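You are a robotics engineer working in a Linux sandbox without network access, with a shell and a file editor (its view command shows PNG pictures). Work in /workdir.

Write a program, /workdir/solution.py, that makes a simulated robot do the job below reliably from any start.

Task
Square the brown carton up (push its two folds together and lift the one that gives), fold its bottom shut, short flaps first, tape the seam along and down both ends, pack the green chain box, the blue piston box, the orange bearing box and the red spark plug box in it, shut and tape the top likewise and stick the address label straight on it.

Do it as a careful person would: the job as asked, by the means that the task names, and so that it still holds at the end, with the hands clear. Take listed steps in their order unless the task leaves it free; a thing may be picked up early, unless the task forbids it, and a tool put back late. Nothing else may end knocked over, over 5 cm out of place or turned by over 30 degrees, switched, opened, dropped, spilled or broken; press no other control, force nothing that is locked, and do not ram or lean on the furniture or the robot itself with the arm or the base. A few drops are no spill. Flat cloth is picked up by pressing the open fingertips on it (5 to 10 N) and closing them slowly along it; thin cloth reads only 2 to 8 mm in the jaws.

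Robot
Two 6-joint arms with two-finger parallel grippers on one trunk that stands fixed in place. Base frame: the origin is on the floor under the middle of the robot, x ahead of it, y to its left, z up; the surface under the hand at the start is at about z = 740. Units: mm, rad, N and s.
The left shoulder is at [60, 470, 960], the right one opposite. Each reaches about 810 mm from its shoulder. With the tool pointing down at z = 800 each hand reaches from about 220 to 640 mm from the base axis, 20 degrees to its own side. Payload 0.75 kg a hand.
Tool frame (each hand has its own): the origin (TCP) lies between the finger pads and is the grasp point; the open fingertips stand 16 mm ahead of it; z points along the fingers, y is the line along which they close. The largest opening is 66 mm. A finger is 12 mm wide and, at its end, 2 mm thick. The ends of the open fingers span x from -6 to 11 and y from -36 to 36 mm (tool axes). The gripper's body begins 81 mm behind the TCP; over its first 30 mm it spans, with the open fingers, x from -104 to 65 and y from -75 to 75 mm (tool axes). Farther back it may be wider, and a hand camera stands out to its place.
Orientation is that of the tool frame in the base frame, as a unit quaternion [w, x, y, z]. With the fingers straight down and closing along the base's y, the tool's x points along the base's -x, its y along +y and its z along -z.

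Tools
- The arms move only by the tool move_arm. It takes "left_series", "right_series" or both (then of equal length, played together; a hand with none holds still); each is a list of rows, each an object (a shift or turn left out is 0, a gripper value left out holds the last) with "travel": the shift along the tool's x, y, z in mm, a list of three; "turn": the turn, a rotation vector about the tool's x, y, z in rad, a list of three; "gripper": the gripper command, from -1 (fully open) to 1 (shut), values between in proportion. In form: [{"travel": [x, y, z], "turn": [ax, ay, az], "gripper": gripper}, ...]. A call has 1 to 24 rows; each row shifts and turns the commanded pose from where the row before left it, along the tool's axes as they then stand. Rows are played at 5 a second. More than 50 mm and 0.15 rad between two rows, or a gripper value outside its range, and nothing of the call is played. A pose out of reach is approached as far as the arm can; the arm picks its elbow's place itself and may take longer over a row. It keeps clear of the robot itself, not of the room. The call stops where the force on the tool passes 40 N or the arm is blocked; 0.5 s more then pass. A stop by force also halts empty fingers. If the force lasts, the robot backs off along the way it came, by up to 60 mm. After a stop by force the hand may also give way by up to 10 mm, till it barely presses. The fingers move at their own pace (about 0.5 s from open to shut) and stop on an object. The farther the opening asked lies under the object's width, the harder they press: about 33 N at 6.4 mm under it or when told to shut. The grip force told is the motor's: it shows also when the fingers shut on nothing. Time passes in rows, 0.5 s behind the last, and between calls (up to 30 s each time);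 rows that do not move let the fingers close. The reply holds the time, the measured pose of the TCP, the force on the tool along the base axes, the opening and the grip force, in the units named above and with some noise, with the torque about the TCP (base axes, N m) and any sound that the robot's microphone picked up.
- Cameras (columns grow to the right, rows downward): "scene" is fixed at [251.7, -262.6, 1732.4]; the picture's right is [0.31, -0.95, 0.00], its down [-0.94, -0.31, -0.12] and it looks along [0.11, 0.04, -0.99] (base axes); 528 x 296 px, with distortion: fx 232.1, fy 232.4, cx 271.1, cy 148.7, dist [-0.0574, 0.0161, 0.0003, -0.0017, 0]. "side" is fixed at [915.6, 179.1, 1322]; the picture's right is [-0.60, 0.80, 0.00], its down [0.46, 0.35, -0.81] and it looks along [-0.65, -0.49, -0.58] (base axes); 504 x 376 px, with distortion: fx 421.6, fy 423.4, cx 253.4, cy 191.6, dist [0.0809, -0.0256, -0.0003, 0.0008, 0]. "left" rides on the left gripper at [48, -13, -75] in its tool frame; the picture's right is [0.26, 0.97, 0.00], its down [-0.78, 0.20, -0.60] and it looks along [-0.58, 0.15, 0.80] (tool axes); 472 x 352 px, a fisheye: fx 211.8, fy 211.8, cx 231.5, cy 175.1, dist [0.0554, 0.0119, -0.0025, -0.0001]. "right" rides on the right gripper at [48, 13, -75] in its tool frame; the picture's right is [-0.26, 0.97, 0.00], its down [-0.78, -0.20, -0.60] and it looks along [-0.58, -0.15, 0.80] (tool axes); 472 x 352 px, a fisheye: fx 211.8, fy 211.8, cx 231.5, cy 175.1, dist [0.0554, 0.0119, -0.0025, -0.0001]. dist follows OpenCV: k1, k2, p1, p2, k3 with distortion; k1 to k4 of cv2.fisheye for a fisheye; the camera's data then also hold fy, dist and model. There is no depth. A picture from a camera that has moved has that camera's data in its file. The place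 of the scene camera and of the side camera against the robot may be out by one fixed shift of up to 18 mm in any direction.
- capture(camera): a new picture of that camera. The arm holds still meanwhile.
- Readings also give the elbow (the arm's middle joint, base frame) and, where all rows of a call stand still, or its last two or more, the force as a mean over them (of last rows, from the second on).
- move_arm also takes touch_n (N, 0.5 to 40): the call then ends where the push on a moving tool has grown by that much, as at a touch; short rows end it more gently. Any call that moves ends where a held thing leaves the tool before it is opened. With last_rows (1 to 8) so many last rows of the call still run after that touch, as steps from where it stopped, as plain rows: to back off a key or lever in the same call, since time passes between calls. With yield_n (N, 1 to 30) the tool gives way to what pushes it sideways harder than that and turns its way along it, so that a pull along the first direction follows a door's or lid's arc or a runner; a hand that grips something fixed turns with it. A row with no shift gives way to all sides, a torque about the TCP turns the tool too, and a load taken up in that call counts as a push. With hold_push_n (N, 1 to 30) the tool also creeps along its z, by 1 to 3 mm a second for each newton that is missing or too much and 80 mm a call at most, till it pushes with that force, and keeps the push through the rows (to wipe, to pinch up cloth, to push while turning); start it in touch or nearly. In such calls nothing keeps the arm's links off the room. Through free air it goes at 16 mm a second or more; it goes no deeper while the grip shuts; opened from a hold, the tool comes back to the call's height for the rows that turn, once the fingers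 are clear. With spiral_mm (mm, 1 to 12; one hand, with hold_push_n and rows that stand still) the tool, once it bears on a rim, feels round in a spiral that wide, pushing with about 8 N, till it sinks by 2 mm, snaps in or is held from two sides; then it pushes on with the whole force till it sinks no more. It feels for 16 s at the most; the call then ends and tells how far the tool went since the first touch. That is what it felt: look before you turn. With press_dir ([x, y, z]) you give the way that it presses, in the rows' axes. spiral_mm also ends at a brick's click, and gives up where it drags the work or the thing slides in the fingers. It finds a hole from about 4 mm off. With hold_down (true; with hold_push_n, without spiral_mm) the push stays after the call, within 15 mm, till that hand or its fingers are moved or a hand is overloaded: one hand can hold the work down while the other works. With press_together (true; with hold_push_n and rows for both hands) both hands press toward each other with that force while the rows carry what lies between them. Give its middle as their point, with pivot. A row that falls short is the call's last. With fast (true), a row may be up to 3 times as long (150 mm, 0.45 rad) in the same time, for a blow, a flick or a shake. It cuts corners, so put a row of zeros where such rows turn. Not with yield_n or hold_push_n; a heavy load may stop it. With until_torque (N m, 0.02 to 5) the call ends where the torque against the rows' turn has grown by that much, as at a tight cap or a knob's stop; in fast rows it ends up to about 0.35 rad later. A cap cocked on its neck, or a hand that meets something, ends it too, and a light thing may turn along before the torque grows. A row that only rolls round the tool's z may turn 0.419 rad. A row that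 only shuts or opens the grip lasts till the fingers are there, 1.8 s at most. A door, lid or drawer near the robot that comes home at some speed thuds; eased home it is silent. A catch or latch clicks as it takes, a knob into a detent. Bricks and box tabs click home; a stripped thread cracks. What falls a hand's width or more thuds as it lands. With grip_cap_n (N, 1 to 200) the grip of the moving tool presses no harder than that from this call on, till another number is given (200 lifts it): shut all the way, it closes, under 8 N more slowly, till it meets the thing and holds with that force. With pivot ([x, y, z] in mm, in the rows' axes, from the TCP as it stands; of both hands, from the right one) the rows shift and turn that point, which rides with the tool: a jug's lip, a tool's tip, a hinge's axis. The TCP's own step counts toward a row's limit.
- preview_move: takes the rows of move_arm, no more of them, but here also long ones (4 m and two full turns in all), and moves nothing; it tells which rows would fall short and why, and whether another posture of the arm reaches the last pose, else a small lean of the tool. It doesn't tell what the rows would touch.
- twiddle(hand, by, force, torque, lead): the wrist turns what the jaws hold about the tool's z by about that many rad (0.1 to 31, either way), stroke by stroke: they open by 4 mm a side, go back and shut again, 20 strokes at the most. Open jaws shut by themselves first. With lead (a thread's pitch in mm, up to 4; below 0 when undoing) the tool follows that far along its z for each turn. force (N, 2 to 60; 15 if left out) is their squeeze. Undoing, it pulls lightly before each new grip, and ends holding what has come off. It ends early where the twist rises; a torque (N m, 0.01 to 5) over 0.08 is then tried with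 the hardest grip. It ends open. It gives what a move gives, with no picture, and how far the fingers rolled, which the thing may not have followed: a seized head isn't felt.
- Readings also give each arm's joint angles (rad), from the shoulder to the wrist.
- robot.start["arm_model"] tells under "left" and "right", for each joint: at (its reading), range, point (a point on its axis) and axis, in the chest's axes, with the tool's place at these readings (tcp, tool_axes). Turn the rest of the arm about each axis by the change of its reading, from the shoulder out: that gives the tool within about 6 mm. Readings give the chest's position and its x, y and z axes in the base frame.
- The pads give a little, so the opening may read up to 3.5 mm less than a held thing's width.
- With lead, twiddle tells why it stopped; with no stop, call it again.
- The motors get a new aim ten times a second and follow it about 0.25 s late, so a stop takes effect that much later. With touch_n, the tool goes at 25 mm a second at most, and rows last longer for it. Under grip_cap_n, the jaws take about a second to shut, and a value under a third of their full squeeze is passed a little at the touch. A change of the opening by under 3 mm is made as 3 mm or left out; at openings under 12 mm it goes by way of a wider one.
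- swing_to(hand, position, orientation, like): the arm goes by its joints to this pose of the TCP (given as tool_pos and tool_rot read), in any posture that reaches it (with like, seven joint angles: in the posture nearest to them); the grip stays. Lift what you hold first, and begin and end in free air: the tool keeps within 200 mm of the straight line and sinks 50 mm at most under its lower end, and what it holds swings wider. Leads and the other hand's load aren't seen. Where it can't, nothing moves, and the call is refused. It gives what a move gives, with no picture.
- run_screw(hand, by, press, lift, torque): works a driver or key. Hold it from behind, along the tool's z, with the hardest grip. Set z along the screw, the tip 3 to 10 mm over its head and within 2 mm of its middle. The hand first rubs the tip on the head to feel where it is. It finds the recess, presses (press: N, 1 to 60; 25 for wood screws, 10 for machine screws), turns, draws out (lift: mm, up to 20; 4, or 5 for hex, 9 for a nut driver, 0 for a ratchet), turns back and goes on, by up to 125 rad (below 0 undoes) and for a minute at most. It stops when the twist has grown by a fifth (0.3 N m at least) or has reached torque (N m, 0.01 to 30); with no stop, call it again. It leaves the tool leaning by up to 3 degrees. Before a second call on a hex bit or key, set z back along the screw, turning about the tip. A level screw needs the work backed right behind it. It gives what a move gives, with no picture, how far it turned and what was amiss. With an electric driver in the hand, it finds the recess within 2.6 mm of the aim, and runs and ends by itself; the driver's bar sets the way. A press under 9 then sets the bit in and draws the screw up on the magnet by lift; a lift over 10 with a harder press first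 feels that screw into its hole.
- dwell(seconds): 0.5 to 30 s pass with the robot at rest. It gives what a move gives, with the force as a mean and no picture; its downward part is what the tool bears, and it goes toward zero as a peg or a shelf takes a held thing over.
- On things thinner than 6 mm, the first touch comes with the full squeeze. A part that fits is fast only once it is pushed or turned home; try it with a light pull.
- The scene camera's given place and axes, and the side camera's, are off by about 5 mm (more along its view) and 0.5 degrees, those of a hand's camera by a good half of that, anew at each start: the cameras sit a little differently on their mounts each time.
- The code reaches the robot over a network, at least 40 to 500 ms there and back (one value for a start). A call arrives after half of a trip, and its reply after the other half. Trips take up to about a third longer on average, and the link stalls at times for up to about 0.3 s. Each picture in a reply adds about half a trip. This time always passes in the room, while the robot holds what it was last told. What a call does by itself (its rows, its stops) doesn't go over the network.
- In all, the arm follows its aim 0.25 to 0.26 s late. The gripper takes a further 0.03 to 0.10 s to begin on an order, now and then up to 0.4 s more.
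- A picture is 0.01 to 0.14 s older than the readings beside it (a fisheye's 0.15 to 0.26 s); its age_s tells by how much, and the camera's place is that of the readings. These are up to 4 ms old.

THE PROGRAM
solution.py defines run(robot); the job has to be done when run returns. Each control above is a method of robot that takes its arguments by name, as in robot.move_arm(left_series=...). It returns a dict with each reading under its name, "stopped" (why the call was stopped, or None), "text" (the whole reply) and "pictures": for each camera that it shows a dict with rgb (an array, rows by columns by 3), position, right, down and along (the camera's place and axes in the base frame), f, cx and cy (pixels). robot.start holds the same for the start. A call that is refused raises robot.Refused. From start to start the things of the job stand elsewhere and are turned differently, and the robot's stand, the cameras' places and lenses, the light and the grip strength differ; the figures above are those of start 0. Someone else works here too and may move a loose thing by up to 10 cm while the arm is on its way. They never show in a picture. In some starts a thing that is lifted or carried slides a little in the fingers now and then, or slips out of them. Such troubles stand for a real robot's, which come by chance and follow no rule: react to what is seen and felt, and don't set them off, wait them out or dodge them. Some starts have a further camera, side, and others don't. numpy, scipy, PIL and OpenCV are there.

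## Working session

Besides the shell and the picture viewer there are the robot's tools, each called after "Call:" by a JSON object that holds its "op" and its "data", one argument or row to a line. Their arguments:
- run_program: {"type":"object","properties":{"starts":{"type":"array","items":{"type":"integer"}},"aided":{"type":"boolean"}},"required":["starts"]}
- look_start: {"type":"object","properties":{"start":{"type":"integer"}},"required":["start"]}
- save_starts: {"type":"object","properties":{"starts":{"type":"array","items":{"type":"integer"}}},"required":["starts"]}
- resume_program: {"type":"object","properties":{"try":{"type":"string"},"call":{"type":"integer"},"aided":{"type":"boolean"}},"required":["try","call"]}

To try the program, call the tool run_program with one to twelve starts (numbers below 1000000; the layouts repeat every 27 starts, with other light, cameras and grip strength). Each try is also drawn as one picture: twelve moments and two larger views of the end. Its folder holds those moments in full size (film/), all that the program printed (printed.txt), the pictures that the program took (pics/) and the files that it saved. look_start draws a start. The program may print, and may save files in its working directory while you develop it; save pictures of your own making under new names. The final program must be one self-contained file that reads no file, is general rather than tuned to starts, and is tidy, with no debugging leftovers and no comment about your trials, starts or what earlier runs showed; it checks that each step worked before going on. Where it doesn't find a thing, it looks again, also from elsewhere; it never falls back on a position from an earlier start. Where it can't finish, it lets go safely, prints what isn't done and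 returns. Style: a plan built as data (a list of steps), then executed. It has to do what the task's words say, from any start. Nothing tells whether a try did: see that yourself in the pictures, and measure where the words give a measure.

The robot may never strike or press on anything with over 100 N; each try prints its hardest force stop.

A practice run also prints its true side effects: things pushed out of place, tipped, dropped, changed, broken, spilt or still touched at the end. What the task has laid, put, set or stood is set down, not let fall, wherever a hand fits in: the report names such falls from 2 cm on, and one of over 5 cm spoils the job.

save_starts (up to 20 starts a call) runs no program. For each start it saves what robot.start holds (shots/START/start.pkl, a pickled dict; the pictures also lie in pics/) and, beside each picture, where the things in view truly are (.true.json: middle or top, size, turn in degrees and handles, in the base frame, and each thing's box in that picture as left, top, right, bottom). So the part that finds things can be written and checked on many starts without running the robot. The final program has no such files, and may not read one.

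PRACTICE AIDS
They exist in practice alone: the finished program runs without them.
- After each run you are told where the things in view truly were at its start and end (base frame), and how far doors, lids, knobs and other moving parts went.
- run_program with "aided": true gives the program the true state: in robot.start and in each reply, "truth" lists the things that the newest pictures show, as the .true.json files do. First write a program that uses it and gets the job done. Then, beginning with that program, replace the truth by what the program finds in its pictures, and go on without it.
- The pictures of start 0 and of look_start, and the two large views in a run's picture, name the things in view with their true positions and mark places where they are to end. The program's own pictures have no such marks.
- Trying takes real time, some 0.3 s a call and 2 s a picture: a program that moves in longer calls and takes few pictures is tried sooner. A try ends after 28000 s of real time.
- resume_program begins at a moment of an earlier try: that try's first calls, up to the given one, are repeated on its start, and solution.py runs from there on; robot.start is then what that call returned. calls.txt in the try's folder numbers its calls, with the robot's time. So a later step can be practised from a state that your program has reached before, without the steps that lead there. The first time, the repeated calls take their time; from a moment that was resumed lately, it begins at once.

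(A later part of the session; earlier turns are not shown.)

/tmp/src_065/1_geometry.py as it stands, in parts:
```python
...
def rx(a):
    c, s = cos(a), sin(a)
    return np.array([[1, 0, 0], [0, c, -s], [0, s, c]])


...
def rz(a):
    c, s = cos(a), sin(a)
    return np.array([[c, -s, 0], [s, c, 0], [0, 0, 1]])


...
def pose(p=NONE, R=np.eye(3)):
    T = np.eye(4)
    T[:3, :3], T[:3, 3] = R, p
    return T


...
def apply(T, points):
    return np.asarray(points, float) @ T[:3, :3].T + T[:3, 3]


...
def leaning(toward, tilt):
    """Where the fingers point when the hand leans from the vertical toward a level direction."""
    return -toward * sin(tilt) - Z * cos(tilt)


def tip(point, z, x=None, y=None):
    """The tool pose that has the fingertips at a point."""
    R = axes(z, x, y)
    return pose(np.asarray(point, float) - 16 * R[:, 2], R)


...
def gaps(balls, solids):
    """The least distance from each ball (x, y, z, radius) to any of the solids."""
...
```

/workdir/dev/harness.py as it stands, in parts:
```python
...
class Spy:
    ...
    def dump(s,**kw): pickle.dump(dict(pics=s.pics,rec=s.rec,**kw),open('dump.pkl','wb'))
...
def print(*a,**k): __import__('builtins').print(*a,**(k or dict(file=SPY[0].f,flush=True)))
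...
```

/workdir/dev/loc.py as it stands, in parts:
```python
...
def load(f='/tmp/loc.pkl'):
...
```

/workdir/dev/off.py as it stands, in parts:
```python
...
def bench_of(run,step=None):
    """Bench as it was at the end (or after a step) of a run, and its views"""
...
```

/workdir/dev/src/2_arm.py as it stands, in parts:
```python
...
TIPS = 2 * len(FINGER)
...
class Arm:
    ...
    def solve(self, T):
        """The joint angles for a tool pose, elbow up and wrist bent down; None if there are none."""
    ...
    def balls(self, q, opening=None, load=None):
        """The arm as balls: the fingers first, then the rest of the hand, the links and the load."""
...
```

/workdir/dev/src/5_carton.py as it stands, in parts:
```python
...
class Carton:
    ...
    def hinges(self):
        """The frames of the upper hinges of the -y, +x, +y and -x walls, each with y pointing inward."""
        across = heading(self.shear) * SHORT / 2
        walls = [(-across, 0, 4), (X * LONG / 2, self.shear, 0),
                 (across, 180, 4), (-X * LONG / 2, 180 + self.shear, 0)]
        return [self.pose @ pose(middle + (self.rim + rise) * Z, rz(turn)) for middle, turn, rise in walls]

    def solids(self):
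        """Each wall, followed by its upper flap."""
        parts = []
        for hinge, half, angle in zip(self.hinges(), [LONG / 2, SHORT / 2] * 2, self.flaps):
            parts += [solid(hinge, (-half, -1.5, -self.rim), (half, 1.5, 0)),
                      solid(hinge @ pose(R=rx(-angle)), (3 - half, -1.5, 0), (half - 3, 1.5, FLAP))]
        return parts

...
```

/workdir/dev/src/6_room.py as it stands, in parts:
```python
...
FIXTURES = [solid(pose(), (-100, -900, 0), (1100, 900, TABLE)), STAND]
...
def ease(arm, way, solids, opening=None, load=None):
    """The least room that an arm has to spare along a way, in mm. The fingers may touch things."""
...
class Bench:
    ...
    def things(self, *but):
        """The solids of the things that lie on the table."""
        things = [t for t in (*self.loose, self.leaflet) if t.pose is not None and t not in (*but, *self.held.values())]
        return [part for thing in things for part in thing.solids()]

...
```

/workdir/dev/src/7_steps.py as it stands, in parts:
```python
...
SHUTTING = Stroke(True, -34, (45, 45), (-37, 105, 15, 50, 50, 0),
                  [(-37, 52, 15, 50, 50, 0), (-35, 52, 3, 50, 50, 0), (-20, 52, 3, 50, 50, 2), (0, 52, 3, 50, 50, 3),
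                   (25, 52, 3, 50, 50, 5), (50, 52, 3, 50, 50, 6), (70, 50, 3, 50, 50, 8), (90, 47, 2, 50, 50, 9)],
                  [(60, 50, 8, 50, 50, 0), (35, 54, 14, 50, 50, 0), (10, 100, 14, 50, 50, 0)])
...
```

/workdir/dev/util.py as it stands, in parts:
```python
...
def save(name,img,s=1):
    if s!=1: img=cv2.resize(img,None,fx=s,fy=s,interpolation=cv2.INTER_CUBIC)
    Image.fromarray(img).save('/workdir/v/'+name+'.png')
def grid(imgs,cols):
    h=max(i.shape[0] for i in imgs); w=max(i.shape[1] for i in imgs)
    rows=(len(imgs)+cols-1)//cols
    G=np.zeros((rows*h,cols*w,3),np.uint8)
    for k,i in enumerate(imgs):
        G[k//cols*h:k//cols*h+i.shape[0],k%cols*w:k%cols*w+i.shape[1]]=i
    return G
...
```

Call:
{"op": "run_program", "data": {
  "starts": [59,62,65,68,69,73],
  "aided": true
}}

```text
start 59: the program ran to its end; ended at 996 s after 475 calls; force stops 0; side effects: none; picture: runs/073_start59/film.png
truly, at the start (base frame, mm): brown carton middle [363.0, -151.0, 742.0], turned -62.0 degrees; green chain box middle [531.0, -23.0, 751.0], turned -50.0 degrees; brown carton inside top [324.0, -172.0, 813.0], turned -62.0 degrees; blue piston box middle [347.0, 45.0, 761.0], turned -44.0 degrees; orange bearing box middle [417.0, 179.0, 750.0], turned -52.0 degrees; red spark plug box middle [260.0, 146.0, 752.0], turned -18.0 degrees; address label middle [515.0, 170.0, 815.0], turned -102.0 degrees; brown carton back bottom flap middle [353.0, -315.0, 751.0], turned to 0.0 degrees (shut 90.0, open 0.0); brown carton back wall middle [429.0, -275.0, 751.0], turned to 178.0 degrees (shut 90.0, open 0.0); brown carton front bottom flap middle [287.0, -192.0, 742.0], turned to 0.0 degrees (shut 90.0, open 0.0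); label feeder middle [541.0, 165.0, 777.0], turned -102.0 degrees; brown carton left bottom flap middle [276.0, -164.0, 748.0], turned to 0.0 degrees (shut 90.0, open 0.0); brown carton left wall middle [349.0, -125.0, 748.0], turned to 2.0 degrees (shut 90.0, open 0.0); brown carton back top flap middle [505.0, -234.0, 751.0], turned to 0.0 degrees (shut 90.0, open 0.0); brown carton front top flap middle [439.0, -111.0, 742.0], turned to 0.0 degrees (shut 90.0, open 0.0); brown carton left top flap middle [421.0, -86.0, 748.0], turned to 0.0 degrees (shut 90.0, open 0.0)
truly, at the end (base frame, mm): brown carton middle [354.0, -168.0, 793.0], turned 147.0 degrees; green chain box middle [406.0, -86.0, 798.0], turned -123.0 degrees; blue piston box middle [419.0, -93.0, 767.0], turned 147.0 degrees; red spark plug box middle [407.0, -84.0, 821.0], turned 57.0 degrees; address label middle [515.0, 170.0, 815.0], turned -102.0 degrees; brown carton front top flap middle [368.0, -146.0, 868.0], turned to 45.5 degrees (shut 90.0, open 0.0); brown carton left top flap middle [447.0, -143.0, 841.0], turned to 87.8 degrees (shut 90.0, open 0.0); white linen tray middle [335.0, 410.0, 760.0], turned -90.0 degrees; brown carton right top flap middle [336.0, -70.0, 843.0], turned to 84.8 degrees (shut 90.0, open 0.0); brown carton left wall middle [477.0, -161.0, 793.0], turned to 88.3 degrees (shut 90.0, open 0.0); brown carton back top flap middle [430.0, -42.0, 879.0], turned to -4.8 degrees (shut 90.0, open 0.0); brown carton left bottom flap middle [446.0, -143.0, 746.0], turned to 89.7 degrees (shut 90.0, open 0.0); brown carton right wall middle [306.0, -51.0, 793.0], turned to 88.3 degrees (shut 90.0, open 0.0); red tape gun middle [414.0, -565.0, 769.0], turned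 11.0 degrees; label feeder middle [541.0, 165.0, 777.0], turned -102.0 degrees; brown carton back wall middle [428.0, -45.0, 792.0], turned to 91.7 degrees (shut 90.0, open 0.0)
truly, parts that move: brown carton back bottom flap turns from 90 (shut) to 0 (open) degrees: 0 at the start, -82.1 to 90.3 on the way, 90 at the end; brown carton back wall turns from 90 (shut) to 0 (open) degrees: 178 at the start, 45 to 178 on the way, 91.7 at the end; brown carton front bottom flap turns from 90 (shut) to 0 (open) degrees: 0 at the start, -76 to 90.3 on the way, 90 at the end; brown carton left bottom flap turns from 90 (shut) to 0 (open) degrees: 0 at the start, -0.6 to 154.1 on the way, 89.7 at the end; brown carton left wall turns from 90 (shut) to 0 (open) degrees: 2 at the start, 2 to 135 on the way, 88.3 at the end; brown carton back top flap turns from 90 (shut) to 0 (open) degrees: 0 at the start, -78.4 to 28.6 on the way, -4.8 at the end; brown carton front top flap turns from 90 (shut) to 0 (open) degrees: 0 at the start, -73.7 to 90.3 on the way, 45.5 at the end; brown carton left top flap turns from 90 (shut) to 0 (open) degrees: 0 at the start, -1.4 to 160.3 on the way, 87.8 at the end

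start 62: the program ran to its end; ended at 1591 s after 730 calls; force stops 0; side effects: none; picture: runs/073_start62/film.png
truly, at the start (base frame, mm): brown carton middle [455.0, -80.0, 742.0], turned -90.0 degrees; green chain box middle [367.0, 149.0, 751.0], turned 87.0 degrees; brown carton inside top [410.0, -80.0, 813.0], turned -90.0 degrees; blue piston box middle [483.0, 237.0, 761.0], turned 4.0 degrees; orange bearing box middle [543.0, 110.0, 750.0], turned 151.0 degrees; red spark plug box middle [355.0, 273.0, 752.0], turned 38.0 degrees; address label middle [600.0, 220.0, 815.0], turned -90.0 degrees; brown carton left bottom flap middle [373.0, -50.0, 748.0], turned to 0.0 degrees (shut 90.0, open 0.0); brown carton front bottom flap middle [369.0, -80.0, 742.0], turned to 0.0 degrees (shut 90.0, open 0.0); brown carton back bottom flap middle [369.0, -220.0, 751.0], turned to 0.0 degrees (shut 90.0, open 0.0); brown carton left wall middle [455.0, -50.0, 748.0], turned to 2.0 degrees (shut 90.0, open 0.0); brown carton back wall middle [455.0, -220.0, 751.0], turned to 178.0 degrees (shut 90.0, open 0.0); brown carton left top flap middle [537.0, -50.0, 748.0], turned to 0.0 degrees (shut 90.0, open 0.0); brown carton front top flap middle [541.0, -80.0, 742.0], turned to 0.0 degrees (shut 90.0, open 0.0); brown carton back top flap middle [541.0, -220.0, 751.0], turned to 0.0 degrees (shut 90.0, open 0.0); label feeder middle [626.0, 220.0, 777.0], turned -90.0 degrees
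truly, at the end (base frame, mm): brown carton middle [344.0, -158.0, 792.0], turned 139.0 degrees; address label middle [392.0, -106.0, 845.0], turned -130.0 degrees; brown carton front top flap middle [368.0, -131.0, 843.0], turned to 90.3 degrees (shut 90.0, open 0.0); brown carton left top flap middle [440.0, -146.0, 839.0], turned to 90.0 degrees (shut 90.0, open 0.0); brown carton left wall middle [468.0, -169.0, 792.0], turned to 89.1 degrees (shut 90.0, open 0.0); brown carton back top flap middle [414.0, -74.0, 843.0], turned to 90.3 degrees (shut 90.0, open 0.0); brown carton right top flap middle [341.0, -59.0, 839.0], turned to 90.0 degrees (shut 90.0, open 0.0); red tape gun middle [475.0, -458.0, 769.0], turned 9.0 degrees; white linen tray middle [435.0, 510.0, 760.0], turned -90.0 degrees; brown carton right wall middle [314.0, -36.0, 792.0], turned to 89.1 degrees (shut 90.0, open 0.0); brown carton back wall middle [437.0, -47.0, 792.0], turned to 90.9 degrees (shut 90.0, open 0.0); label feeder middle [626.0, 220.0, 777.0], turned -90.0 degrees
truly, parts that move: brown carton left bottom flap turns from 90 (shut) to 0 (open) degrees: 0 at the start, 0 to 153.6 on the way, 89.7 at the end; brown carton front bottom flap turns from 90 (shut) to 0 (open) degrees: 0 at the start, -72.2 to 90.3 on the way, 90 at the end; brown carton back bottom flap turns from 90 (shut) to 0 (open) degrees: 0 at the start, -80.2 to 90.3 on the way, 90 at the end; brown carton left wall turns from 90 (shut) to 0 (open) degrees: 2 at the start, 2 to 135 on the way, 89.1 at the end; brown carton back wall turns from 90 (shut) to 0 (open) degrees: 178 at the start, 45 to 178 on the way, 90.9 at the end; brown carton left top flap turns from 90 (shut) to 0 (open) degrees: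 0 at the start, -1.4 to 160.6 on the way, 90 at the end; brown carton front top flap turns from 90 (shut) to 0 (open) degrees: 0 at the start, -72.7 to 90.4 on the way, 90.3 at the end; brown carton back top flap turns from 90 (shut) to 0 (open) degrees: 0 at the start, -80.5 to 90.3 on the way, 90.3 at the end

start 65: the program ran to its end; ended at 1015 s after 467 calls; force stops 0; side effects: none; picture: runs/073_start65/film.png
truly, at the start (base frame, mm): brown carton middle [491.0, -98.0, 742.0], turned -101.0 degrees; green chain box middle [350.0, 39.0, 751.0], turned 82.0 degrees; brown carton inside top [447.0, -90.0, 813.0], turned -101.0 degrees; blue piston box middle [454.0, 126.0, 761.0], turned 172.0 degrees; orange bearing box middle [538.0, 65.0, 750.0], turned -113.0 degrees; red spark plug box middle [370.0, 215.0, 752.0], turned 50.0 degrees; address label middle [611.0, 227.0, 815.0], turned -88.0 degrees; brown carton back bottom flap middle [380.0, -219.0, 751.0], turned to 0.0 degrees (shut 90.0, open 0.0); brown carton front bottom flap middle [406.0, -82.0, 742.0], turned to 0.0 degrees (shut 90.0, open 0.0); brown carton left bottom flap middle [416.0, -53.0, 748.0], turned to 0.0 degrees (shut 90.0, open 0.0); brown carton back wall middle [465.0, -235.0, 751.0], turned to 178.0 degrees (shut 90.0, open 0.0); brown carton left wall middle [497.0, -68.0, 748.0], turned to 2.0 degrees (shut 90.0, open 0.0); brown carton back top flap middle [549.0, -252.0, 751.0], turned to 0.0 degrees (shut 90.0, open 0.0); brown carton left top flap middle [578.0, -84.0, 748.0], turned to 0.0 degrees (shut 90.0, open 0.0); brown carton front top flap middle [576.0, -114.0, 742.0], turned to 0.0 degrees (shut 90.0, open 0.0); label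 feeder middle [637.0, 228.0, 777.0], turned -88.0 degrees
truly, at the end (base frame, mm): brown carton middle [349.0, -175.0, 793.0], turned 148.0 degrees; green chain box middle [394.0, -89.0, 797.0], turned 58.0 degrees; blue piston box middle [407.0, -95.0, 766.0], turned -31.0 degrees; orange bearing box middle [374.0, -50.0, 757.0], turned 148.0 degrees; red spark plug box middle [395.0, -87.0, 821.0], turned 57.0 degrees; address label middle [611.0, 227.0, 815.0], turned -88.0 degrees; brown carton front top flap middle [363.0, -153.0, 868.0], turned to 46.0 degrees (shut 90.0, open 0.0); brown carton left top flap middle [441.0, -148.0, 841.0], turned to 87.8 degrees (shut 90.0, open 0.0); brown carton right top flap middle [329.0, -77.0, 843.0], turned to 84.8 degrees (shut 90.0, open 0.0); brown carton left wall middle [472.0, -166.0, 793.0], turned to 88.3 degrees (shut 90.0, open 0.0); brown carton back top flap middle [423.0, -48.0, 879.0], turned to -5.0 degrees (shut 90.0, open 0.0); white linen tray middle [435.0, 460.0, 760.0], turned -90.0 degrees; brown carton front bottom flap middle [368.0, -145.0, 742.0], turned to 90.0 degrees (shut 90.0, open 0.0); brown carton right wall middle [299.0, -59.0, 793.0], turned to 88.3 degrees (shut 90.0, open 0.0); brown carton left bottom flap middle [441.0, -148.0, 746.0], turned to 89.7 degrees (shut 90.0, open 0.0); red tape gun middle [520.0, -473.0, 769.0], turned 24.0 degrees
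truly, parts that move: brown carton back bottom flap turns from 90 (shut) to 0 (open) degrees: 0 at the start, -81.9 to 90.3 on the way, 90 at the end; brown carton front bottom flap turns from 90 (shut) to 0 (open) degrees: 0 at the start, -74.7 to 90.4 on the way, 90 at the end; brown carton left bottom flap turns from 90 (shut) to 0 (open) degrees: 0 at the start, -1.2 to 154.6 on the way, 89.7 at the end; brown carton back wall turns from 90 (shut) to 0 (open) degrees: 178 at the start, 45 to 178 on the way, 91.7 at the end; brown carton left wall turns from 90 (shut) to 0 (open) degrees: 2 at the start, 2 to 135 on the way, 88.3 at the end; brown carton back top flap turns from 90 (shut) to 0 (open) degrees: 0 at the start, -81.2 to 47.6 on the way, -5 at the end; brown carton left top flap turns from 90 (shut) to 0 (open) degrees: 0 at the start, -1.4 to 160.5 on the way, 87.8 at the end; brown carton front top flap turns from 90 (shut) to 0 (open) degrees: 0 at the start, -73.6 to 90.4 on the way, 46 at the end

start 68: the program ran to its end; ended at 1433 s after 655 calls; force stops 0; side effects: none; picture: runs/073_start68/film.png
truly, at the start (base frame, mm): brown carton middle [349.0, -76.0, 742.0], turned -77.0 degrees; green chain box middle [253.0, 126.0, 751.0], turned -119.0 degrees; brown carton inside top [305.0, -86.0, 813.0], turned -77.0 degrees; blue piston box middle [385.0, 136.0, 761.0], turned -103.0 degrees; orange bearing box middle [500.0, 59.0, 750.0], turned -179.0 degrees; red spark plug box middle [354.0, 226.0, 752.0], turned 163.0 degrees; address label middle [562.0, 207.0, 815.0], turned -81.0 degrees; brown carton back wall middle [379.0, -212.0, 751.0], turned to 178.0 degrees (shut 90.0, open 0.0); brown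 carton left wall middle [342.0, -46.0, 748.0], turned to 2.0 degrees (shut 90.0, open 0.0); brown carton front bottom flap middle [264.0, -95.0, 742.0], turned to 0.0 degrees (shut 90.0, open 0.0); brown carton left bottom flap middle [262.0, -65.0, 748.0], turned to 0.0 degrees (shut 90.0, open 0.0); brown carton back bottom flap middle [295.0, -231.0, 751.0], turned to 0.0 degrees (shut 90.0, open 0.0); brown carton front top flap middle [433.0, -57.0, 742.0], turned to 0.0 degrees (shut 90.0, open 0.0); brown carton left top flap middle [423.0, -28.0, 748.0], turned to 0.0 degrees (shut 90.0, open 0.0); brown carton back top flap middle [464.0, -193.0, 751.0], turned to 0.0 degrees (shut 90.0, open 0.0); label feeder middle [588.0, 211.0, 777.0], turned -81.0 degrees
truly, at the end (base frame, mm): brown carton middle [346.0, -173.0, 793.0], turned 151.0 degrees; green chain box middle [390.0, -87.0, 798.0], turned -119.0 degrees; blue piston box middle [402.0, -91.0, 767.0], turned 60.0 degrees; red spark plug box middle [389.0, -84.0, 821.0], turned 61.0 degrees; address label middle [562.0, 207.0, 815.0], turned -81.0 degrees; brown carton front top flap middle [359.0, -151.0, 868.0], turned to 46.1 degrees (shut 90.0, open 0.0); brown carton left top flap middle [437.0, -143.0, 841.0], turned to 87.7 degrees (shut 90.0, open 0.0); brown carton right top flap middle [323.0, -77.0, 842.0], turned to 84.9 degrees (shut 90.0, open 0.0); red tape gun middle [434.0, -437.0, 769.0], turned -6.0 degrees; brown carton left wall middle [469.0, -160.0, 793.0], turned to 88.4 degrees (shut 90.0, open 0.0); brown carton back top flap middle [415.0, -44.0, 879.0], turned to -4.7 degrees (shut 90.0, open 0.0); white linen tray middle [335.0, 510.0, 760.0], turned -90.0 degrees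; brown carton front bottom flap middle [364.0, -142.0, 742.0], turned to 90.0 degrees (shut 90.0, open 0.0); brown carton right wall middle [291.0, -60.0, 793.0], turned to 88.4 degrees (shut 90.0, open 0.0); brown carton left bottom flap middle [437.0, -143.0, 746.0], turned to 89.7 degrees (shut 90.0, open 0.0); brown carton back wall middle [413.0, -46.0, 792.0], turned to 91.6 degrees (shut 90.0, open 0.0)
truly, parts that move: brown carton back wall turns from 90 (shut) to 0 (open) degrees: 178 at the start, 45 to 178 on the way, 91.6 at the end; brown carton left wall turns from 90 (shut) to 0 (open) degrees: 2 at the start, 2 to 135 on the way, 88.4 at the end; brown carton front bottom flap turns from 90 (shut) to 0 (open) degrees: 0 at the start, -74.4 to 90.4 on the way, 90 at the end; brown carton left bottom flap turns from 90 (shut) to 0 (open) degrees: 0 at the start, -0.3 to 153.8 on the way, 89.7 at the end; brown carton back bottom flap turns from 90 (shut) to 0 (open) degrees: 0 at the start, -77.7 to 90.3 on the way, 90 at the end; brown carton front top flap turns from 90 (shut) to 0 (open) degrees: 0 at the start, -73.8 to 90.3 on the way, 46.1 at the end; brown carton left top flap turns from 90 (shut) to 0 (open) degrees: 0 at the start, -1.4 to 160.4 on the way, 87.7 at the end; brown carton back top flap turns from 90 (shut) to 0 (open) degrees: 0 at the start, -76.7 to 48.6 on the way, -4.7 at the end

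start 69: the program ran to its end; ended at 1232 s after 585 calls; force stops 0; side effects: none; picture: runs/073_start69/film.png
truly, at the start (base frame, mm): brown carton middle [373.0, -144.0, 742.0], turned -78.0 degrees; green chain box middle [323.0, 51.0, 751.0], turned 172.0 degrees; brown carton inside top [329.0, -153.0, 813.0], turned -78.0 degrees; blue piston box middle [452.0, 30.0, 761.0], turned -86.0 degrees; orange bearing box middle [259.0, 130.0, 750.0], turned -138.0 degrees; red spark plug box middle [334.0, 199.0, 752.0], turned 105.0 degrees; address label middle [566.0, 131.0, 815.0], turned -122.0 degrees; brown carton left bottom flap middle [286.0, -132.0, 748.0], turned to 0.0 degrees (shut 90.0, open 0.0); brown carton front bottom flap middle [288.0, -162.0, 742.0], turned to 0.0 degrees (shut 90.0, open 0.0); brown carton left wall middle [366.0, -115.0, 748.0], turned to 2.0 degrees (shut 90.0, open 0.0); brown carton back bottom flap middle [317.0, -299.0, 751.0], turned to 0.0 degrees (shut 90.0, open 0.0); brown carton back wall middle [402.0, -281.0, 751.0], turned to 178.0 degrees (shut 90.0, open 0.0); brown carton left top flap middle [447.0, -98.0, 748.0], turned to 0.0 degrees (shut 90.0, open 0.0); label feeder middle [588.0, 117.0, 777.0], turned -122.0 degrees; brown carton front top flap middle [457.0, -126.0, 742.0], turned to 0.0 degrees (shut 90.0, open 0.0); brown carton back top flap middle [486.0, -263.0, 751.0], turned to 0.0 degrees (shut 90.0, open 0.0)
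truly, at the end (base frame, mm): brown carton middle [459.0, -167.0, 792.0], turned 177.0 degrees; brown carton inside top [462.0, -96.0, 748.0], turned 177.0 degrees; blue piston box middle [457.0, -137.0, 765.0], turned 178.0 degrees; address label middle [566.0, 131.0, 815.0], turned -122.0 degrees; brown carton front top flap middle [460.0, -142.0, 868.0], turned to 45.0 degrees (shut 90.0, open 0.0); white linen tray middle [335.0, 460.0, 760.0], turned -90.0 degrees; brown carton right top flap middle [394.0, -92.0, 842.0], turned to 85.0 degrees (shut 90.0, open 0.0); brown carton right wall middle [359.0, -90.0, 792.0], turned to 88.6 degrees (shut 90.0, open 0.0); red tape gun middle [432.0, -513.0, 769.0], turned -3.0 degrees; brown carton left top flap middle [527.0, -100.0, 841.0], turned to 87.5 degrees (shut 90.0, open 0.0); brown carton back top flap middle [463.0, -25.0, 879.0], turned to 1.6 degrees (shut 90.0, open 0.0); brown carton front bottom flap middle [460.0, -132.0, 742.0], turned to 90.1 degrees (shut 90.0, open 0.0); brown carton back wall middle [463.0, -24.0, 792.0], turned to 91.4 degrees (shut 90.0, open 0.0); leaflet middle [665.0, -200.0, 873.0], turned -93.0 degrees; brown carton back bottom flap middle [461.0, -59.0, 742.0], turned to 90.0 degrees (shut 90.0, open 0.0); brown carton left bottom flap middle [527.0, -100.0, 745.0], turned to 89.7 degrees (shut 90.0, open 0.0)
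truly, parts that move: brown carton left bottom flap turns from 90 (shut) to 0 (open) degrees: 0 at the start, 0 to 153.2 on the way, 89.7 at the end; brown carton front bottom flap turns from 90 (shut) to 0 (open) degrees: 0 at the start, -75.3 to 90.4 on the way, 90.1 at the end; brown carton left wall turns from 90 (shut) to 0 (open) degrees: 2 at the start, 2 to 135 on the way, 88.6 at the end; brown carton back bottom flap turns from 90 (shut) to 0 (open) degrees: 0 at the start, -79.9 to 90.3 on the way, 90 at the end; brown carton back wall turns from 90 (shut) to 0 (open) degrees: 178 at the start, 45 to 178 on the way, 91.4 at the end; brown carton left top flap turns from 90 (shut) to 0 (open) degrees: 0 at the start, -1.4 to 160.1 on the way, 87.5 at the end; brown carton front top flap turns from 90 (shut) to 0 (open) degrees: 0 at the start, -77 to 90.4 on the way, 45 at the end; brown carton back top flap turns from 90 (shut) to 0 (open) degrees: 0 at the start, -71.8 to 74.5 on the way, 1.6 at the end

start 73: the program ran to its end; ended at 998 s after 436 calls; force stops 0; side effects: none; picture: runs/073_start73/film.png
truly, at the start (base frame, mm): brown carton middle [405.0, -80.0, 742.0], turned -90.0 degrees; green chain box middle [299.0, 87.0, 751.0], turned -84.0 degrees; brown carton inside top [360.0, -80.0, 813.0], turned -90.0 degrees; blue piston box middle [319.0, 219.0, 761.0], turned 156.0 degrees; orange bearing box middle [482.0, 279.0, 750.0], turned -90.0 degrees; red spark plug box middle [361.0, 304.0, 752.0], turned 171.0 degrees; address label middle [550.0, 220.0, 815.0], turned -90.0 degrees; brown carton left bottom flap middle [323.0, -50.0, 748.0], turned to 0.0 degrees (shut 90.0, open 0.0); brown carton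 front bottom flap middle [319.0, -80.0, 742.0], turned to 0.0 degrees (shut 90.0, open 0.0); brown carton left wall middle [405.0, -50.0, 748.0], turned to 2.0 degrees (shut 90.0, open 0.0); brown carton back bottom flap middle [319.0, -220.0, 751.0], turned to 0.0 degrees (shut 90.0, open 0.0); brown carton back wall middle [405.0, -220.0, 751.0], turned to 178.0 degrees (shut 90.0, open 0.0); brown carton left top flap middle [487.0, -50.0, 748.0], turned to 0.0 degrees (shut 90.0, open 0.0); brown carton front top flap middle [491.0, -80.0, 742.0], turned to 0.0 degrees (shut 90.0, open 0.0); brown carton back top flap middle [491.0, -220.0, 751.0], turned to 0.0 degrees (shut 90.0, open 0.0); label feeder middle [576.0, 220.0, 777.0], turned -90.0 degrees
truly, at the end (base frame, mm): brown carton middle [354.0, -170.0, 793.0], turned 149.0 degrees; green chain box middle [399.0, -85.0, 798.0], turned -121.0 degrees; blue piston box middle [413.0, -85.0, 766.0], turned -32.0 degrees; red spark plug box middle [401.0, -83.0, 821.0], turned 57.0 degrees; address label middle [550.0, 220.0, 815.0], turned -90.0 degrees; brown carton front top flap middle [368.0, -148.0, 868.0], turned to 46.3 degrees (shut 90.0, open 0.0); brown carton left top flap middle [446.0, -143.0, 841.0], turned to 87.5 degrees (shut 90.0, open 0.0); brown carton right top flap middle [334.0, -73.0, 842.0], turned to 85.2 degrees (shut 90.0, open 0.0); red tape gun middle [435.0, -454.0, 769.0], turned 9.0 degrees; brown carton left wall middle [477.0, -161.0, 793.0], turned to 88.7 degrees (shut 90.0, open 0.0); brown carton back top flap middle [428.0, -44.0, 879.0], turned to -4.8 degrees (shut 90.0, open 0.0); white linen tray middle [386.0, 514.0, 760.0], turned -90.0 degrees; brown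 carton right wall middle [303.0, -55.0, 793.0], turned to 88.7 degrees (shut 90.0, open 0.0); brown carton left bottom flap middle [446.0, -144.0, 746.0], turned to 89.7 degrees (shut 90.0, open 0.0); label feeder middle [576.0, 220.0, 777.0], turned -90.0 degrees; brown carton back wall middle [426.0, -46.0, 792.0], turned to 91.3 degrees (shut 90.0, open 0.0)
truly, parts that move: brown carton left bottom flap turns from 90 (shut) to 0 (open) degrees: 0 at the start, -0.4 to 153.4 on the way, 89.7 at the end; brown carton front bottom flap turns from 90 (shut) to 0 (open) degrees: 0 at the start, -73.9 to 90.4 on the way, 90 at the end; brown carton left wall turns from 90 (shut) to 0 (open) degrees: 2 at the start, 2 to 135 on the way, 88.7 at the end; brown carton back bottom flap turns from 90 (shut) to 0 (open) degrees: 0 at the start, -84.6 to 90.3 on the way, 90 at the end; brown carton back wall turns from 90 (shut) to 0 (open) degrees: 178 at the start, 45 to 178 on the way, 91.3 at the end; brown carton left top flap turns from 90 (shut) to 0 (open) degrees: 0 at the start, -1.4 to 160.2 on the way, 87.5 at the end; brown carton front top flap turns from 90 (shut) to 0 (open) degrees: 0 at the start, -75.4 to 90.4 on the way, 46.3 at the end; brown carton back top flap turns from 90 (shut) to 0 (open) degrees: 0 at the start, -78.7 to 48.7 on the way, -4.8 at the end
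```

```bash
cd /workdir; dev/sum 073 | grep -v "^!! TROUBLE" | cut -c1-150 | uniq -f3 -c | cut -c6-; sed -n '/== fold the top long/,/TROUBLE/p' runs/073_start59/log.txt | head -8| cut -c1-150; grep -h "The label lies" runs/073*/log.txt
```

```text
 1 073_start59 (L5) end #473 994s take the hands clear (29 min) | k [0.122, 0.146, 0.157]
 1    cover 2699999999999999 99999999999999999999999999999 9999999999999900
 1   #382 825s [fold the top long flaps (2] !! ('the long flaps did not fold over') 
 4   #410 881s [spread the top long flaps ] !! ('the long flaps did not stay open') 
 1 073_start62 (L8) end #728 1590s take the hands clear (49 min) | k [0.123, 0.141, 0.147]
 1    cover 1599999999999999 79999999999999999999999999999 9999999999999920
 1   #320 718s [pack the red spark plug bo] !! ('the red spark plug box is not to be seen in the carton') 
 1   #358 790s [push the carton back (20 m] !! ('the carton did not go where it was pushed') 
 1    cover 9999999999999999 99800000000000000000000079999 9999300000999999
 1   #465 1034s [inspect the top tape (29 m] !! ('tape is missing on the seam') 
 1    cover 9999999999999999 99600000000000000000000079999 9999200000999999
 1   #536 1188s [inspect the top tape (35 m] !! ('tape is missing on the seam') 
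 1    cover 9999999999999999 99300000000000000000000099999 9999999985999999
 1   #607 1343s [inspect the top tape (40 m] !! ('tape is missing on the seam') 
 1    cover 9999999999999999 99600000000000000000000089999 9999999994999999
 1   #677 1494s [inspect the top tape (46 m] !! ('tape is missing on the seam') 
 1 073_start65 (L11) end #465 1014s take the hands clear (28 min) | k [0.158, 0.165, 0.17]
 1    cover 5999999999999995 99999999999999999999999999999 9999999999999960
 1   #287 658s [pack the green chain box (] !! ('the hand did not get the green chain box') 
 1   #384 856s [fold the top long flaps (2] !! ('the long flaps did not fold over') 
 4   #402 892s [spread the top long flaps ] !! ('the long flaps did not stay open') 
 1 073_start68 (L14) end #653 1431s take the hands clear (43 min) | k [0.155, 0.158, 0.163]
 1   #32 82s [bring the flat carton with] !! ('there is no place to square the carton up') 
 1    cover 0000039999999999 79999994000000000999999999999 9999999999999993
 1   #231 549s [inspect the bottom tape (1] !! ('tape is missing on the seam') 
 1    cover 0000049999999998 79999994000000000999999999999 9999999999999991
 1   #302 705s [inspect the bottom tape (2] !! ('tape is missing on the seam') 
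 1    cover 5999999999999997 49999999999999999999999999999 9999999999999992
 1   #420 970s [pack the orange bearing bo] !! ('the hand did not get the orange bearing box') 
 1   #568 1266s [fold the top long flaps (3] !! ('the long flaps did not fold over') 
 4   #587 1305s [spread the top long flaps ] !! ('the long flaps did not stay open') 
 1 073_start69 (L15) end #583 1230s take the hands clear (38 min) | k [0.164, 0.171, 0.171]
 1    cover 5999999999999994 39999999999999999999999999999 9999200000000000
 1   #207 480s [inspect the bottom tape (1] !! ('tape is missing on the near end') 
 1    cover 7999999999999864 08999999999999999999999999999 9999600000000000
 1   #278 633s [inspect the bottom tape (2] !! ('tape is missing on the near end') 
 1    cover 4899999999999995 49999999999999999999999999999 9999999999999930
 1   #483 1058s [pack the red spark plug bo] !! ('the red spark plug box is not to be seen in the carton') 
 1   #531 1154s [fold the top long flaps (3] !! ('the long flaps did not fold over') 
 4   #540 1168s [set the carton at the work] !! ('there is no room or reach to carry the carton') 
 1 073_start73 (L19) end #434 996s take the hands clear (28 min) | k [0.154, 0.158, 0.158]
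 1    cover 1599999999999999 39999999999999999999999999999 9999999999999930
 1   #353 833s [fold the top long flaps (2] !! ('the long flaps did not fold over') 
 4   #371 870s [spread the top long flaps ] !! ('the long flaps did not stay open') 
== fold the top long flaps (23 min)
#378 812s L [448  13 925] e[-2 -3 -1] w33.9 f14 R [ 323 -217  982] e[-1  2  4] w33.9 f4
#379 814s L [448  13 926] e[-2 -3  0] w33.9 f11 R [ 336 -222  931] e[2 1 5] w33.9 f5
#380 819s L [421 -83 887] e[30  7 33] p[ 0  0 -9] w37.5 f31 R [ 394 -115  856] e[1 1 3] p[ 0  0 -9] w33.6 f10
#381 821s L [412 -53 948] e[ 0 -1 -4] w33.6 f6 R [ 373 -151  954] e[0 3 2] w33.9 f6
#382 825s L [ 341  -11 1009] e[ 2  0 -3] w65.5 f7 R [ 352 -172 1028] e[ 0 -1  1] w66.1 f10
   locate [ 379. -119.] y143 shear 90 flaps [ 4 82 46 88] k0.202 1.3s err [-4. -1.] 0.5 sh-2 fl[-1 -3  0  0]
!! TROUBLE Trouble('the long flaps did not fold over') ['fold_long_flaps:require(min(bench.carton.long) > 30, "the long fla']
The label lies -4 mm along and 0 mm across from the middle, turned by -0 degrees.
```

```bash
cd /workdir; for s in 59 62 65 68 69 73; do for k in bottom top; do grep -A6 "== fold the $k long" runs/073_start$s/log.txt | grep -E " p\[" | head -1| sed 's/p\[[^]]*\]//g' | cut -c1-120; done; done; grep -B1 "== fold the top long" runs/073_start{59,65,73}/log.txt | grep resume; cat > /tmp/a.py <<'EOF'
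from off import *
b=bench_of('073_start59','fold the top short'); c=replace(b.carton,shear=90); h=c.hinges()[0]; L=b.left
print(c.pose[:3,3],c.flaps)
for row in (SHUTTING.start,*SHUTTING.fold):
    flap=h@pose(R=rx(-row[0])); inward=h[:3,1]
    T=tip(apply(flap,(0,-row[2],row[1])),leaning(rz(45)@-inward,50),y=-inward)@pose(-17*Y)
    q=L.solve(T); B=L.balls(q,34); S=replace(c,flaps=(row[0],88,row[0],88)).solids(); g=gaps(B[TIPS:],S)
    print(row[0],round(ease(L,T,FIXTURES)),'carton gap %.0f ball %d'%(g.min(),g.argmin()),'things %.0f'%gaps(B,b.things()).min(),'x up %.2f'%T[2,0],(q-L.zero).round(2).tolist())
EOF
dev/py /tmp/a.py
```

```text
#130 293s L [ 402 -100  929] e[ 3 -1  8]  w33.0 f15 R [ 396 -118  925] e[3 1 4]  w33.6 f13
#380 819s L [421 -83 887] e[30  7 33]  w37.5 f31 R [ 394 -115  856] e[1 1 3]  w33.6 f10
#111 258s L [ 394 -108  929] e[ 0 -3  8]  w33.3 f15 R [ 389 -125  925] e[2 1 4]  w33.3 f15
#397 873s L [ 402 -104  861] e[ 4 -2  8]  w33.3 f15 R [ 399 -127  855] e[0 0 2]  w33.3 f12
#120 281s L [ 397 -107  929] e[ 3 -4  8]  w32.8 f13 R [ 390 -123  925] e[2 1 4]  w33.5 f15
#382 850s L [411 -91 884] e[22  3 30]  w37.6 f36 R [ 391 -120  855] e[0 1 2]  w33.1 f15
#158 392s L [ 397 -110  927] e[ 2 -3  6]  w33.2 f13 R [ 391 -126  927] e[1 1 5]  w32.5 f15
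#566 1259s L [415 -88 881] e[24  8 27]  w38.5 f35 R [ 391 -119  857] e[-2  3  4]  w32.9 f15
#137 319s L [ 395 -108  924] e[ 0 -3  3]  w33.1 f12 R [ 391 -125  926] e[1 1 4]  w33.1 f15
#526 1141s L [404 -96 864] e[12  1 11]  w33.4 f18 R [ 394 -127  856] e[ 0 -4  3]  w31.9 f15
#112 269s L [ 391 -108  928] e[ 2 -3  7]  w33.0 f15 R [ 384 -126  926] e[1 1 5]  w33.3 f16
#351 827s L [414 -85 883] e[22  6 29]  w37.8 f33 R [ 391 -114  857] e[-2  3  4]  w33.3 f16
runs/073_start59/log.txt-   -> resume at 377
runs/073_start65/log.txt-   -> resume at 379
runs/073_start73/log.txt-   -> resume at 348
[ 392. -103.  740.] (np.float64(-38.0), np.float64(87.5), np.float64(-36.5), np.float64(89.0))
-37 63 carton gap 74 ball 10 things 125 x up -0.64 [0.68, 0.47, 1.58, 1.05, 0.52, -0.71]
-37 49 carton gap 24 ball 10 things 93 x up -0.64 [0.75, 0.56, 1.58, 1.18, 0.42, -0.82]
-35 48 carton gap 20 ball 10 things 103 x up -0.64 [0.77, 0.55, 1.56, 1.12, 0.42, -0.75]
-20 47 carton gap 22 ball 10 things 113 x up -0.64 [0.8, 0.55, 1.54, 1.06, 0.42, -0.67]
0 46 carton gap 27 ball 10 things 124 x up -0.64 [0.83, 0.56, 1.5, 1.0, 0.4, -0.58]
25 42 carton gap 35 ball 10 things 132 x up -0.64 [0.87, 0.59, 1.46, 0.95, 0.38, -0.5]
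50 37 carton gap 38 ball 10 things 134 x up -0.64 [0.91, 0.63, 1.43, 0.94, 0.35, -0.47]
70 33 carton gap 34 ball 10 things 129 x up -0.64 [0.92, 0.67, 1.43, 0.98, 0.32, -0.51]
90 29 carton gap 22 ball 10 things 119 x up -0.64 [0.93, 0.7, 1.43, 1.07, 0.3, -0.61]
```

```bash
cd /workdir; cat > /tmp/a.py <<'EOF'
import pickle,numpy as np,util
ims=[]
for run,step,k in (('073_start62','inspect the top tape',(0,1)),('073_start68','inspect the bottom tape',(0,1)),('073_start69','inspect the bottom tape',(1,)),('073_start62','pack the red',None)):
    P=[p for p in pickle.load(open('/workdir/runs/%s/dump.pkl'%run,'rb'))['pics'] if p['step'].startswith(step) and p['cam'] in('left','right')]
    ims+=[P[i]['pic']['rgb'] for i in k] if k else [[p for p in P if p['n']<=321][-1]['pic']['rgb']]
util.save('a',util.grid(ims,3),0.8)
EOF
dev/py /tmp/a.py; grep -h "inside [a-z]* [a-z]* [a-z]* *[a-z]* [01]\." runs/073*/log.txt | awk '{printf "%s %s  ",$2,$NF}'; echo; sed -n '/== tape the bottom/,/== put the tape/p' runs/073_start69/log.txt | awk '/== put the/{exit} 1' | tail -13 | head -9 | cut -c1-110
```

```text
orange 0.20  blue 0.30  green 0.51  red 0.35  orange 0.23  blue 0.30  green 0.40  red 0.01  red 0.39  orange 0.18  blue 0.25  green 0.00  green 0.43  red 0.29  orange 0.00  orange 0.20  blue 0.25  green 0.53  red 0.33  orange 0.23  blue 0.25  green 0.43  red 0.00  red 0.36  orange 0.23  blue 0.27  green 0.45  red 0.30  
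#182 418s L [447 -88 913] e[ 1 -4 -1] p[  0   0 -18] w0.0 f22
#183 424s R [ 282  -26 1116] e[1 0 1] p[ 0  0 -7] w21.7 f8 heard: rip, rip, rip
#184 429s R [ 180   40 1009] e[ 2  1 -4] p[ 0  0 -8] w21.9 f12
#185 431s R [ 152   55 1001] e[-3  2 -6] p[ 0  0 -7] w21.9 f12 heard: rip
#186 432s R [138  65 989] e[ 0  1 -3] w21.7 f1
#187 434s R [154  56 984] e[ -3   3 -10] p[ 4 -3  0] w21.9 f22 heard: rip
#188 436s R [157  55 961] e[-3  4 -2] p[ 5 -3  0] w21.9 f6
#189 440s R [ 239   -2 1059] e[-3  4 -6] w21.9 f14 heard: snap
#190 443s R [ 205   19 1168] e[-5  3 -3] w21.9 f20
```

View /workdir/v/a.png

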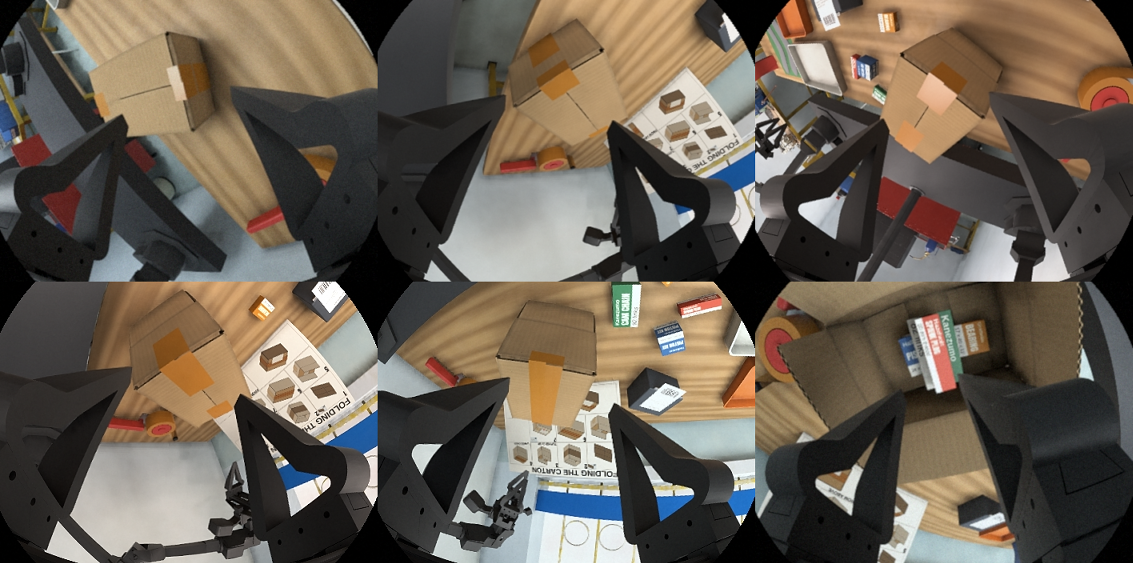

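```bash
cd /workdir; ls dev dev/src; wc -l dev/src/*; ls -d runs/* tries/* 2>/dev/null | tail -12; cat dev/sum
```

```text
dev:
__pycache__
bot.py
build
c48.pkl
cal.pkl
cal.py
dry.py
dry2.py
ed.py
exp_flip.py
give.py
harness.py
ident.py
ident2.py
l
lay.pkl
lay.py
lib.py
loc.py
map.py
mklay.py
mkloc.py
off.py
py
ref.pkl
ref.py
s
src
sum
survey_test.py
t
t1.py
t2.py
t3.py
t4.py
t5.py
t6.py
t7.py
t8.py
tloc.py
truecam.pkl
truecam.py
util.py
vis.py

dev/src:
1_geometry.py
2_arm.py
3_view.py
4_things.py
5_carton.py
6_room.py
7_steps.py
8_plan.py
   167 dev/src/1_geometry.py
   248 dev/src/2_arm.py
   319 dev/src/3_view.py
   141 dev/src/4_things.py
   137 dev/src/5_carton.py
   261 dev/src/6_room.py
   857 dev/src/7_steps.py
    82 dev/src/8_plan.py
  2212 total
runs/071_start58
runs/071_start61
runs/071_start64
runs/071_start66
runs/071_start72
runs/072_start61
runs/073_start59
runs/073_start62
runs/073_start65
runs/073_start68
runs/073_start69
runs/073_start73
#!/usr/bin/env python
"""sum <run prefix>: one block per try: troubles, covers, last step"""
import glob,sys,re
for d in sorted(glob.glob('/workdir/runs/%s*'%sys.argv[1]),key=lambda d:int(d.split('start')[1])):
    L=open(d+'/log.txt').read().split('\n'); n=int(d.split('start')[1]); out=[]; step=''; ks=[]; t=''
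    for i,l in enumerate(L):
        if l.startswith('=='): step=l[3:]
        m=re.match(r'#(\d+) (\d+)s',l)
        if m: t=m.group(0)
        if l.startswith('!!') or l.startswith('Could not back') or l.startswith('Could not find the carton again') or 'Error' in l: out.append('  %s [%s] %s'%(t,step[:26],re.sub(r"TROUBLE Trouble|\[.*",'',l)[:130]))
        if 'cover' in l: out.append(l)
        if 'thud' in l: out.append('  %s thud [%s]'%(t,step[:26]))
        m=re.search(r' k(0\.\d+) \d',l)
        if m: ks.append(float(m.group(1)))
    print('%s (L%d) end %s %s | k %s'%(d.split('/')[-1],n%27,t,step,sorted(ks)[:3])); print('\n'.join(out))
```

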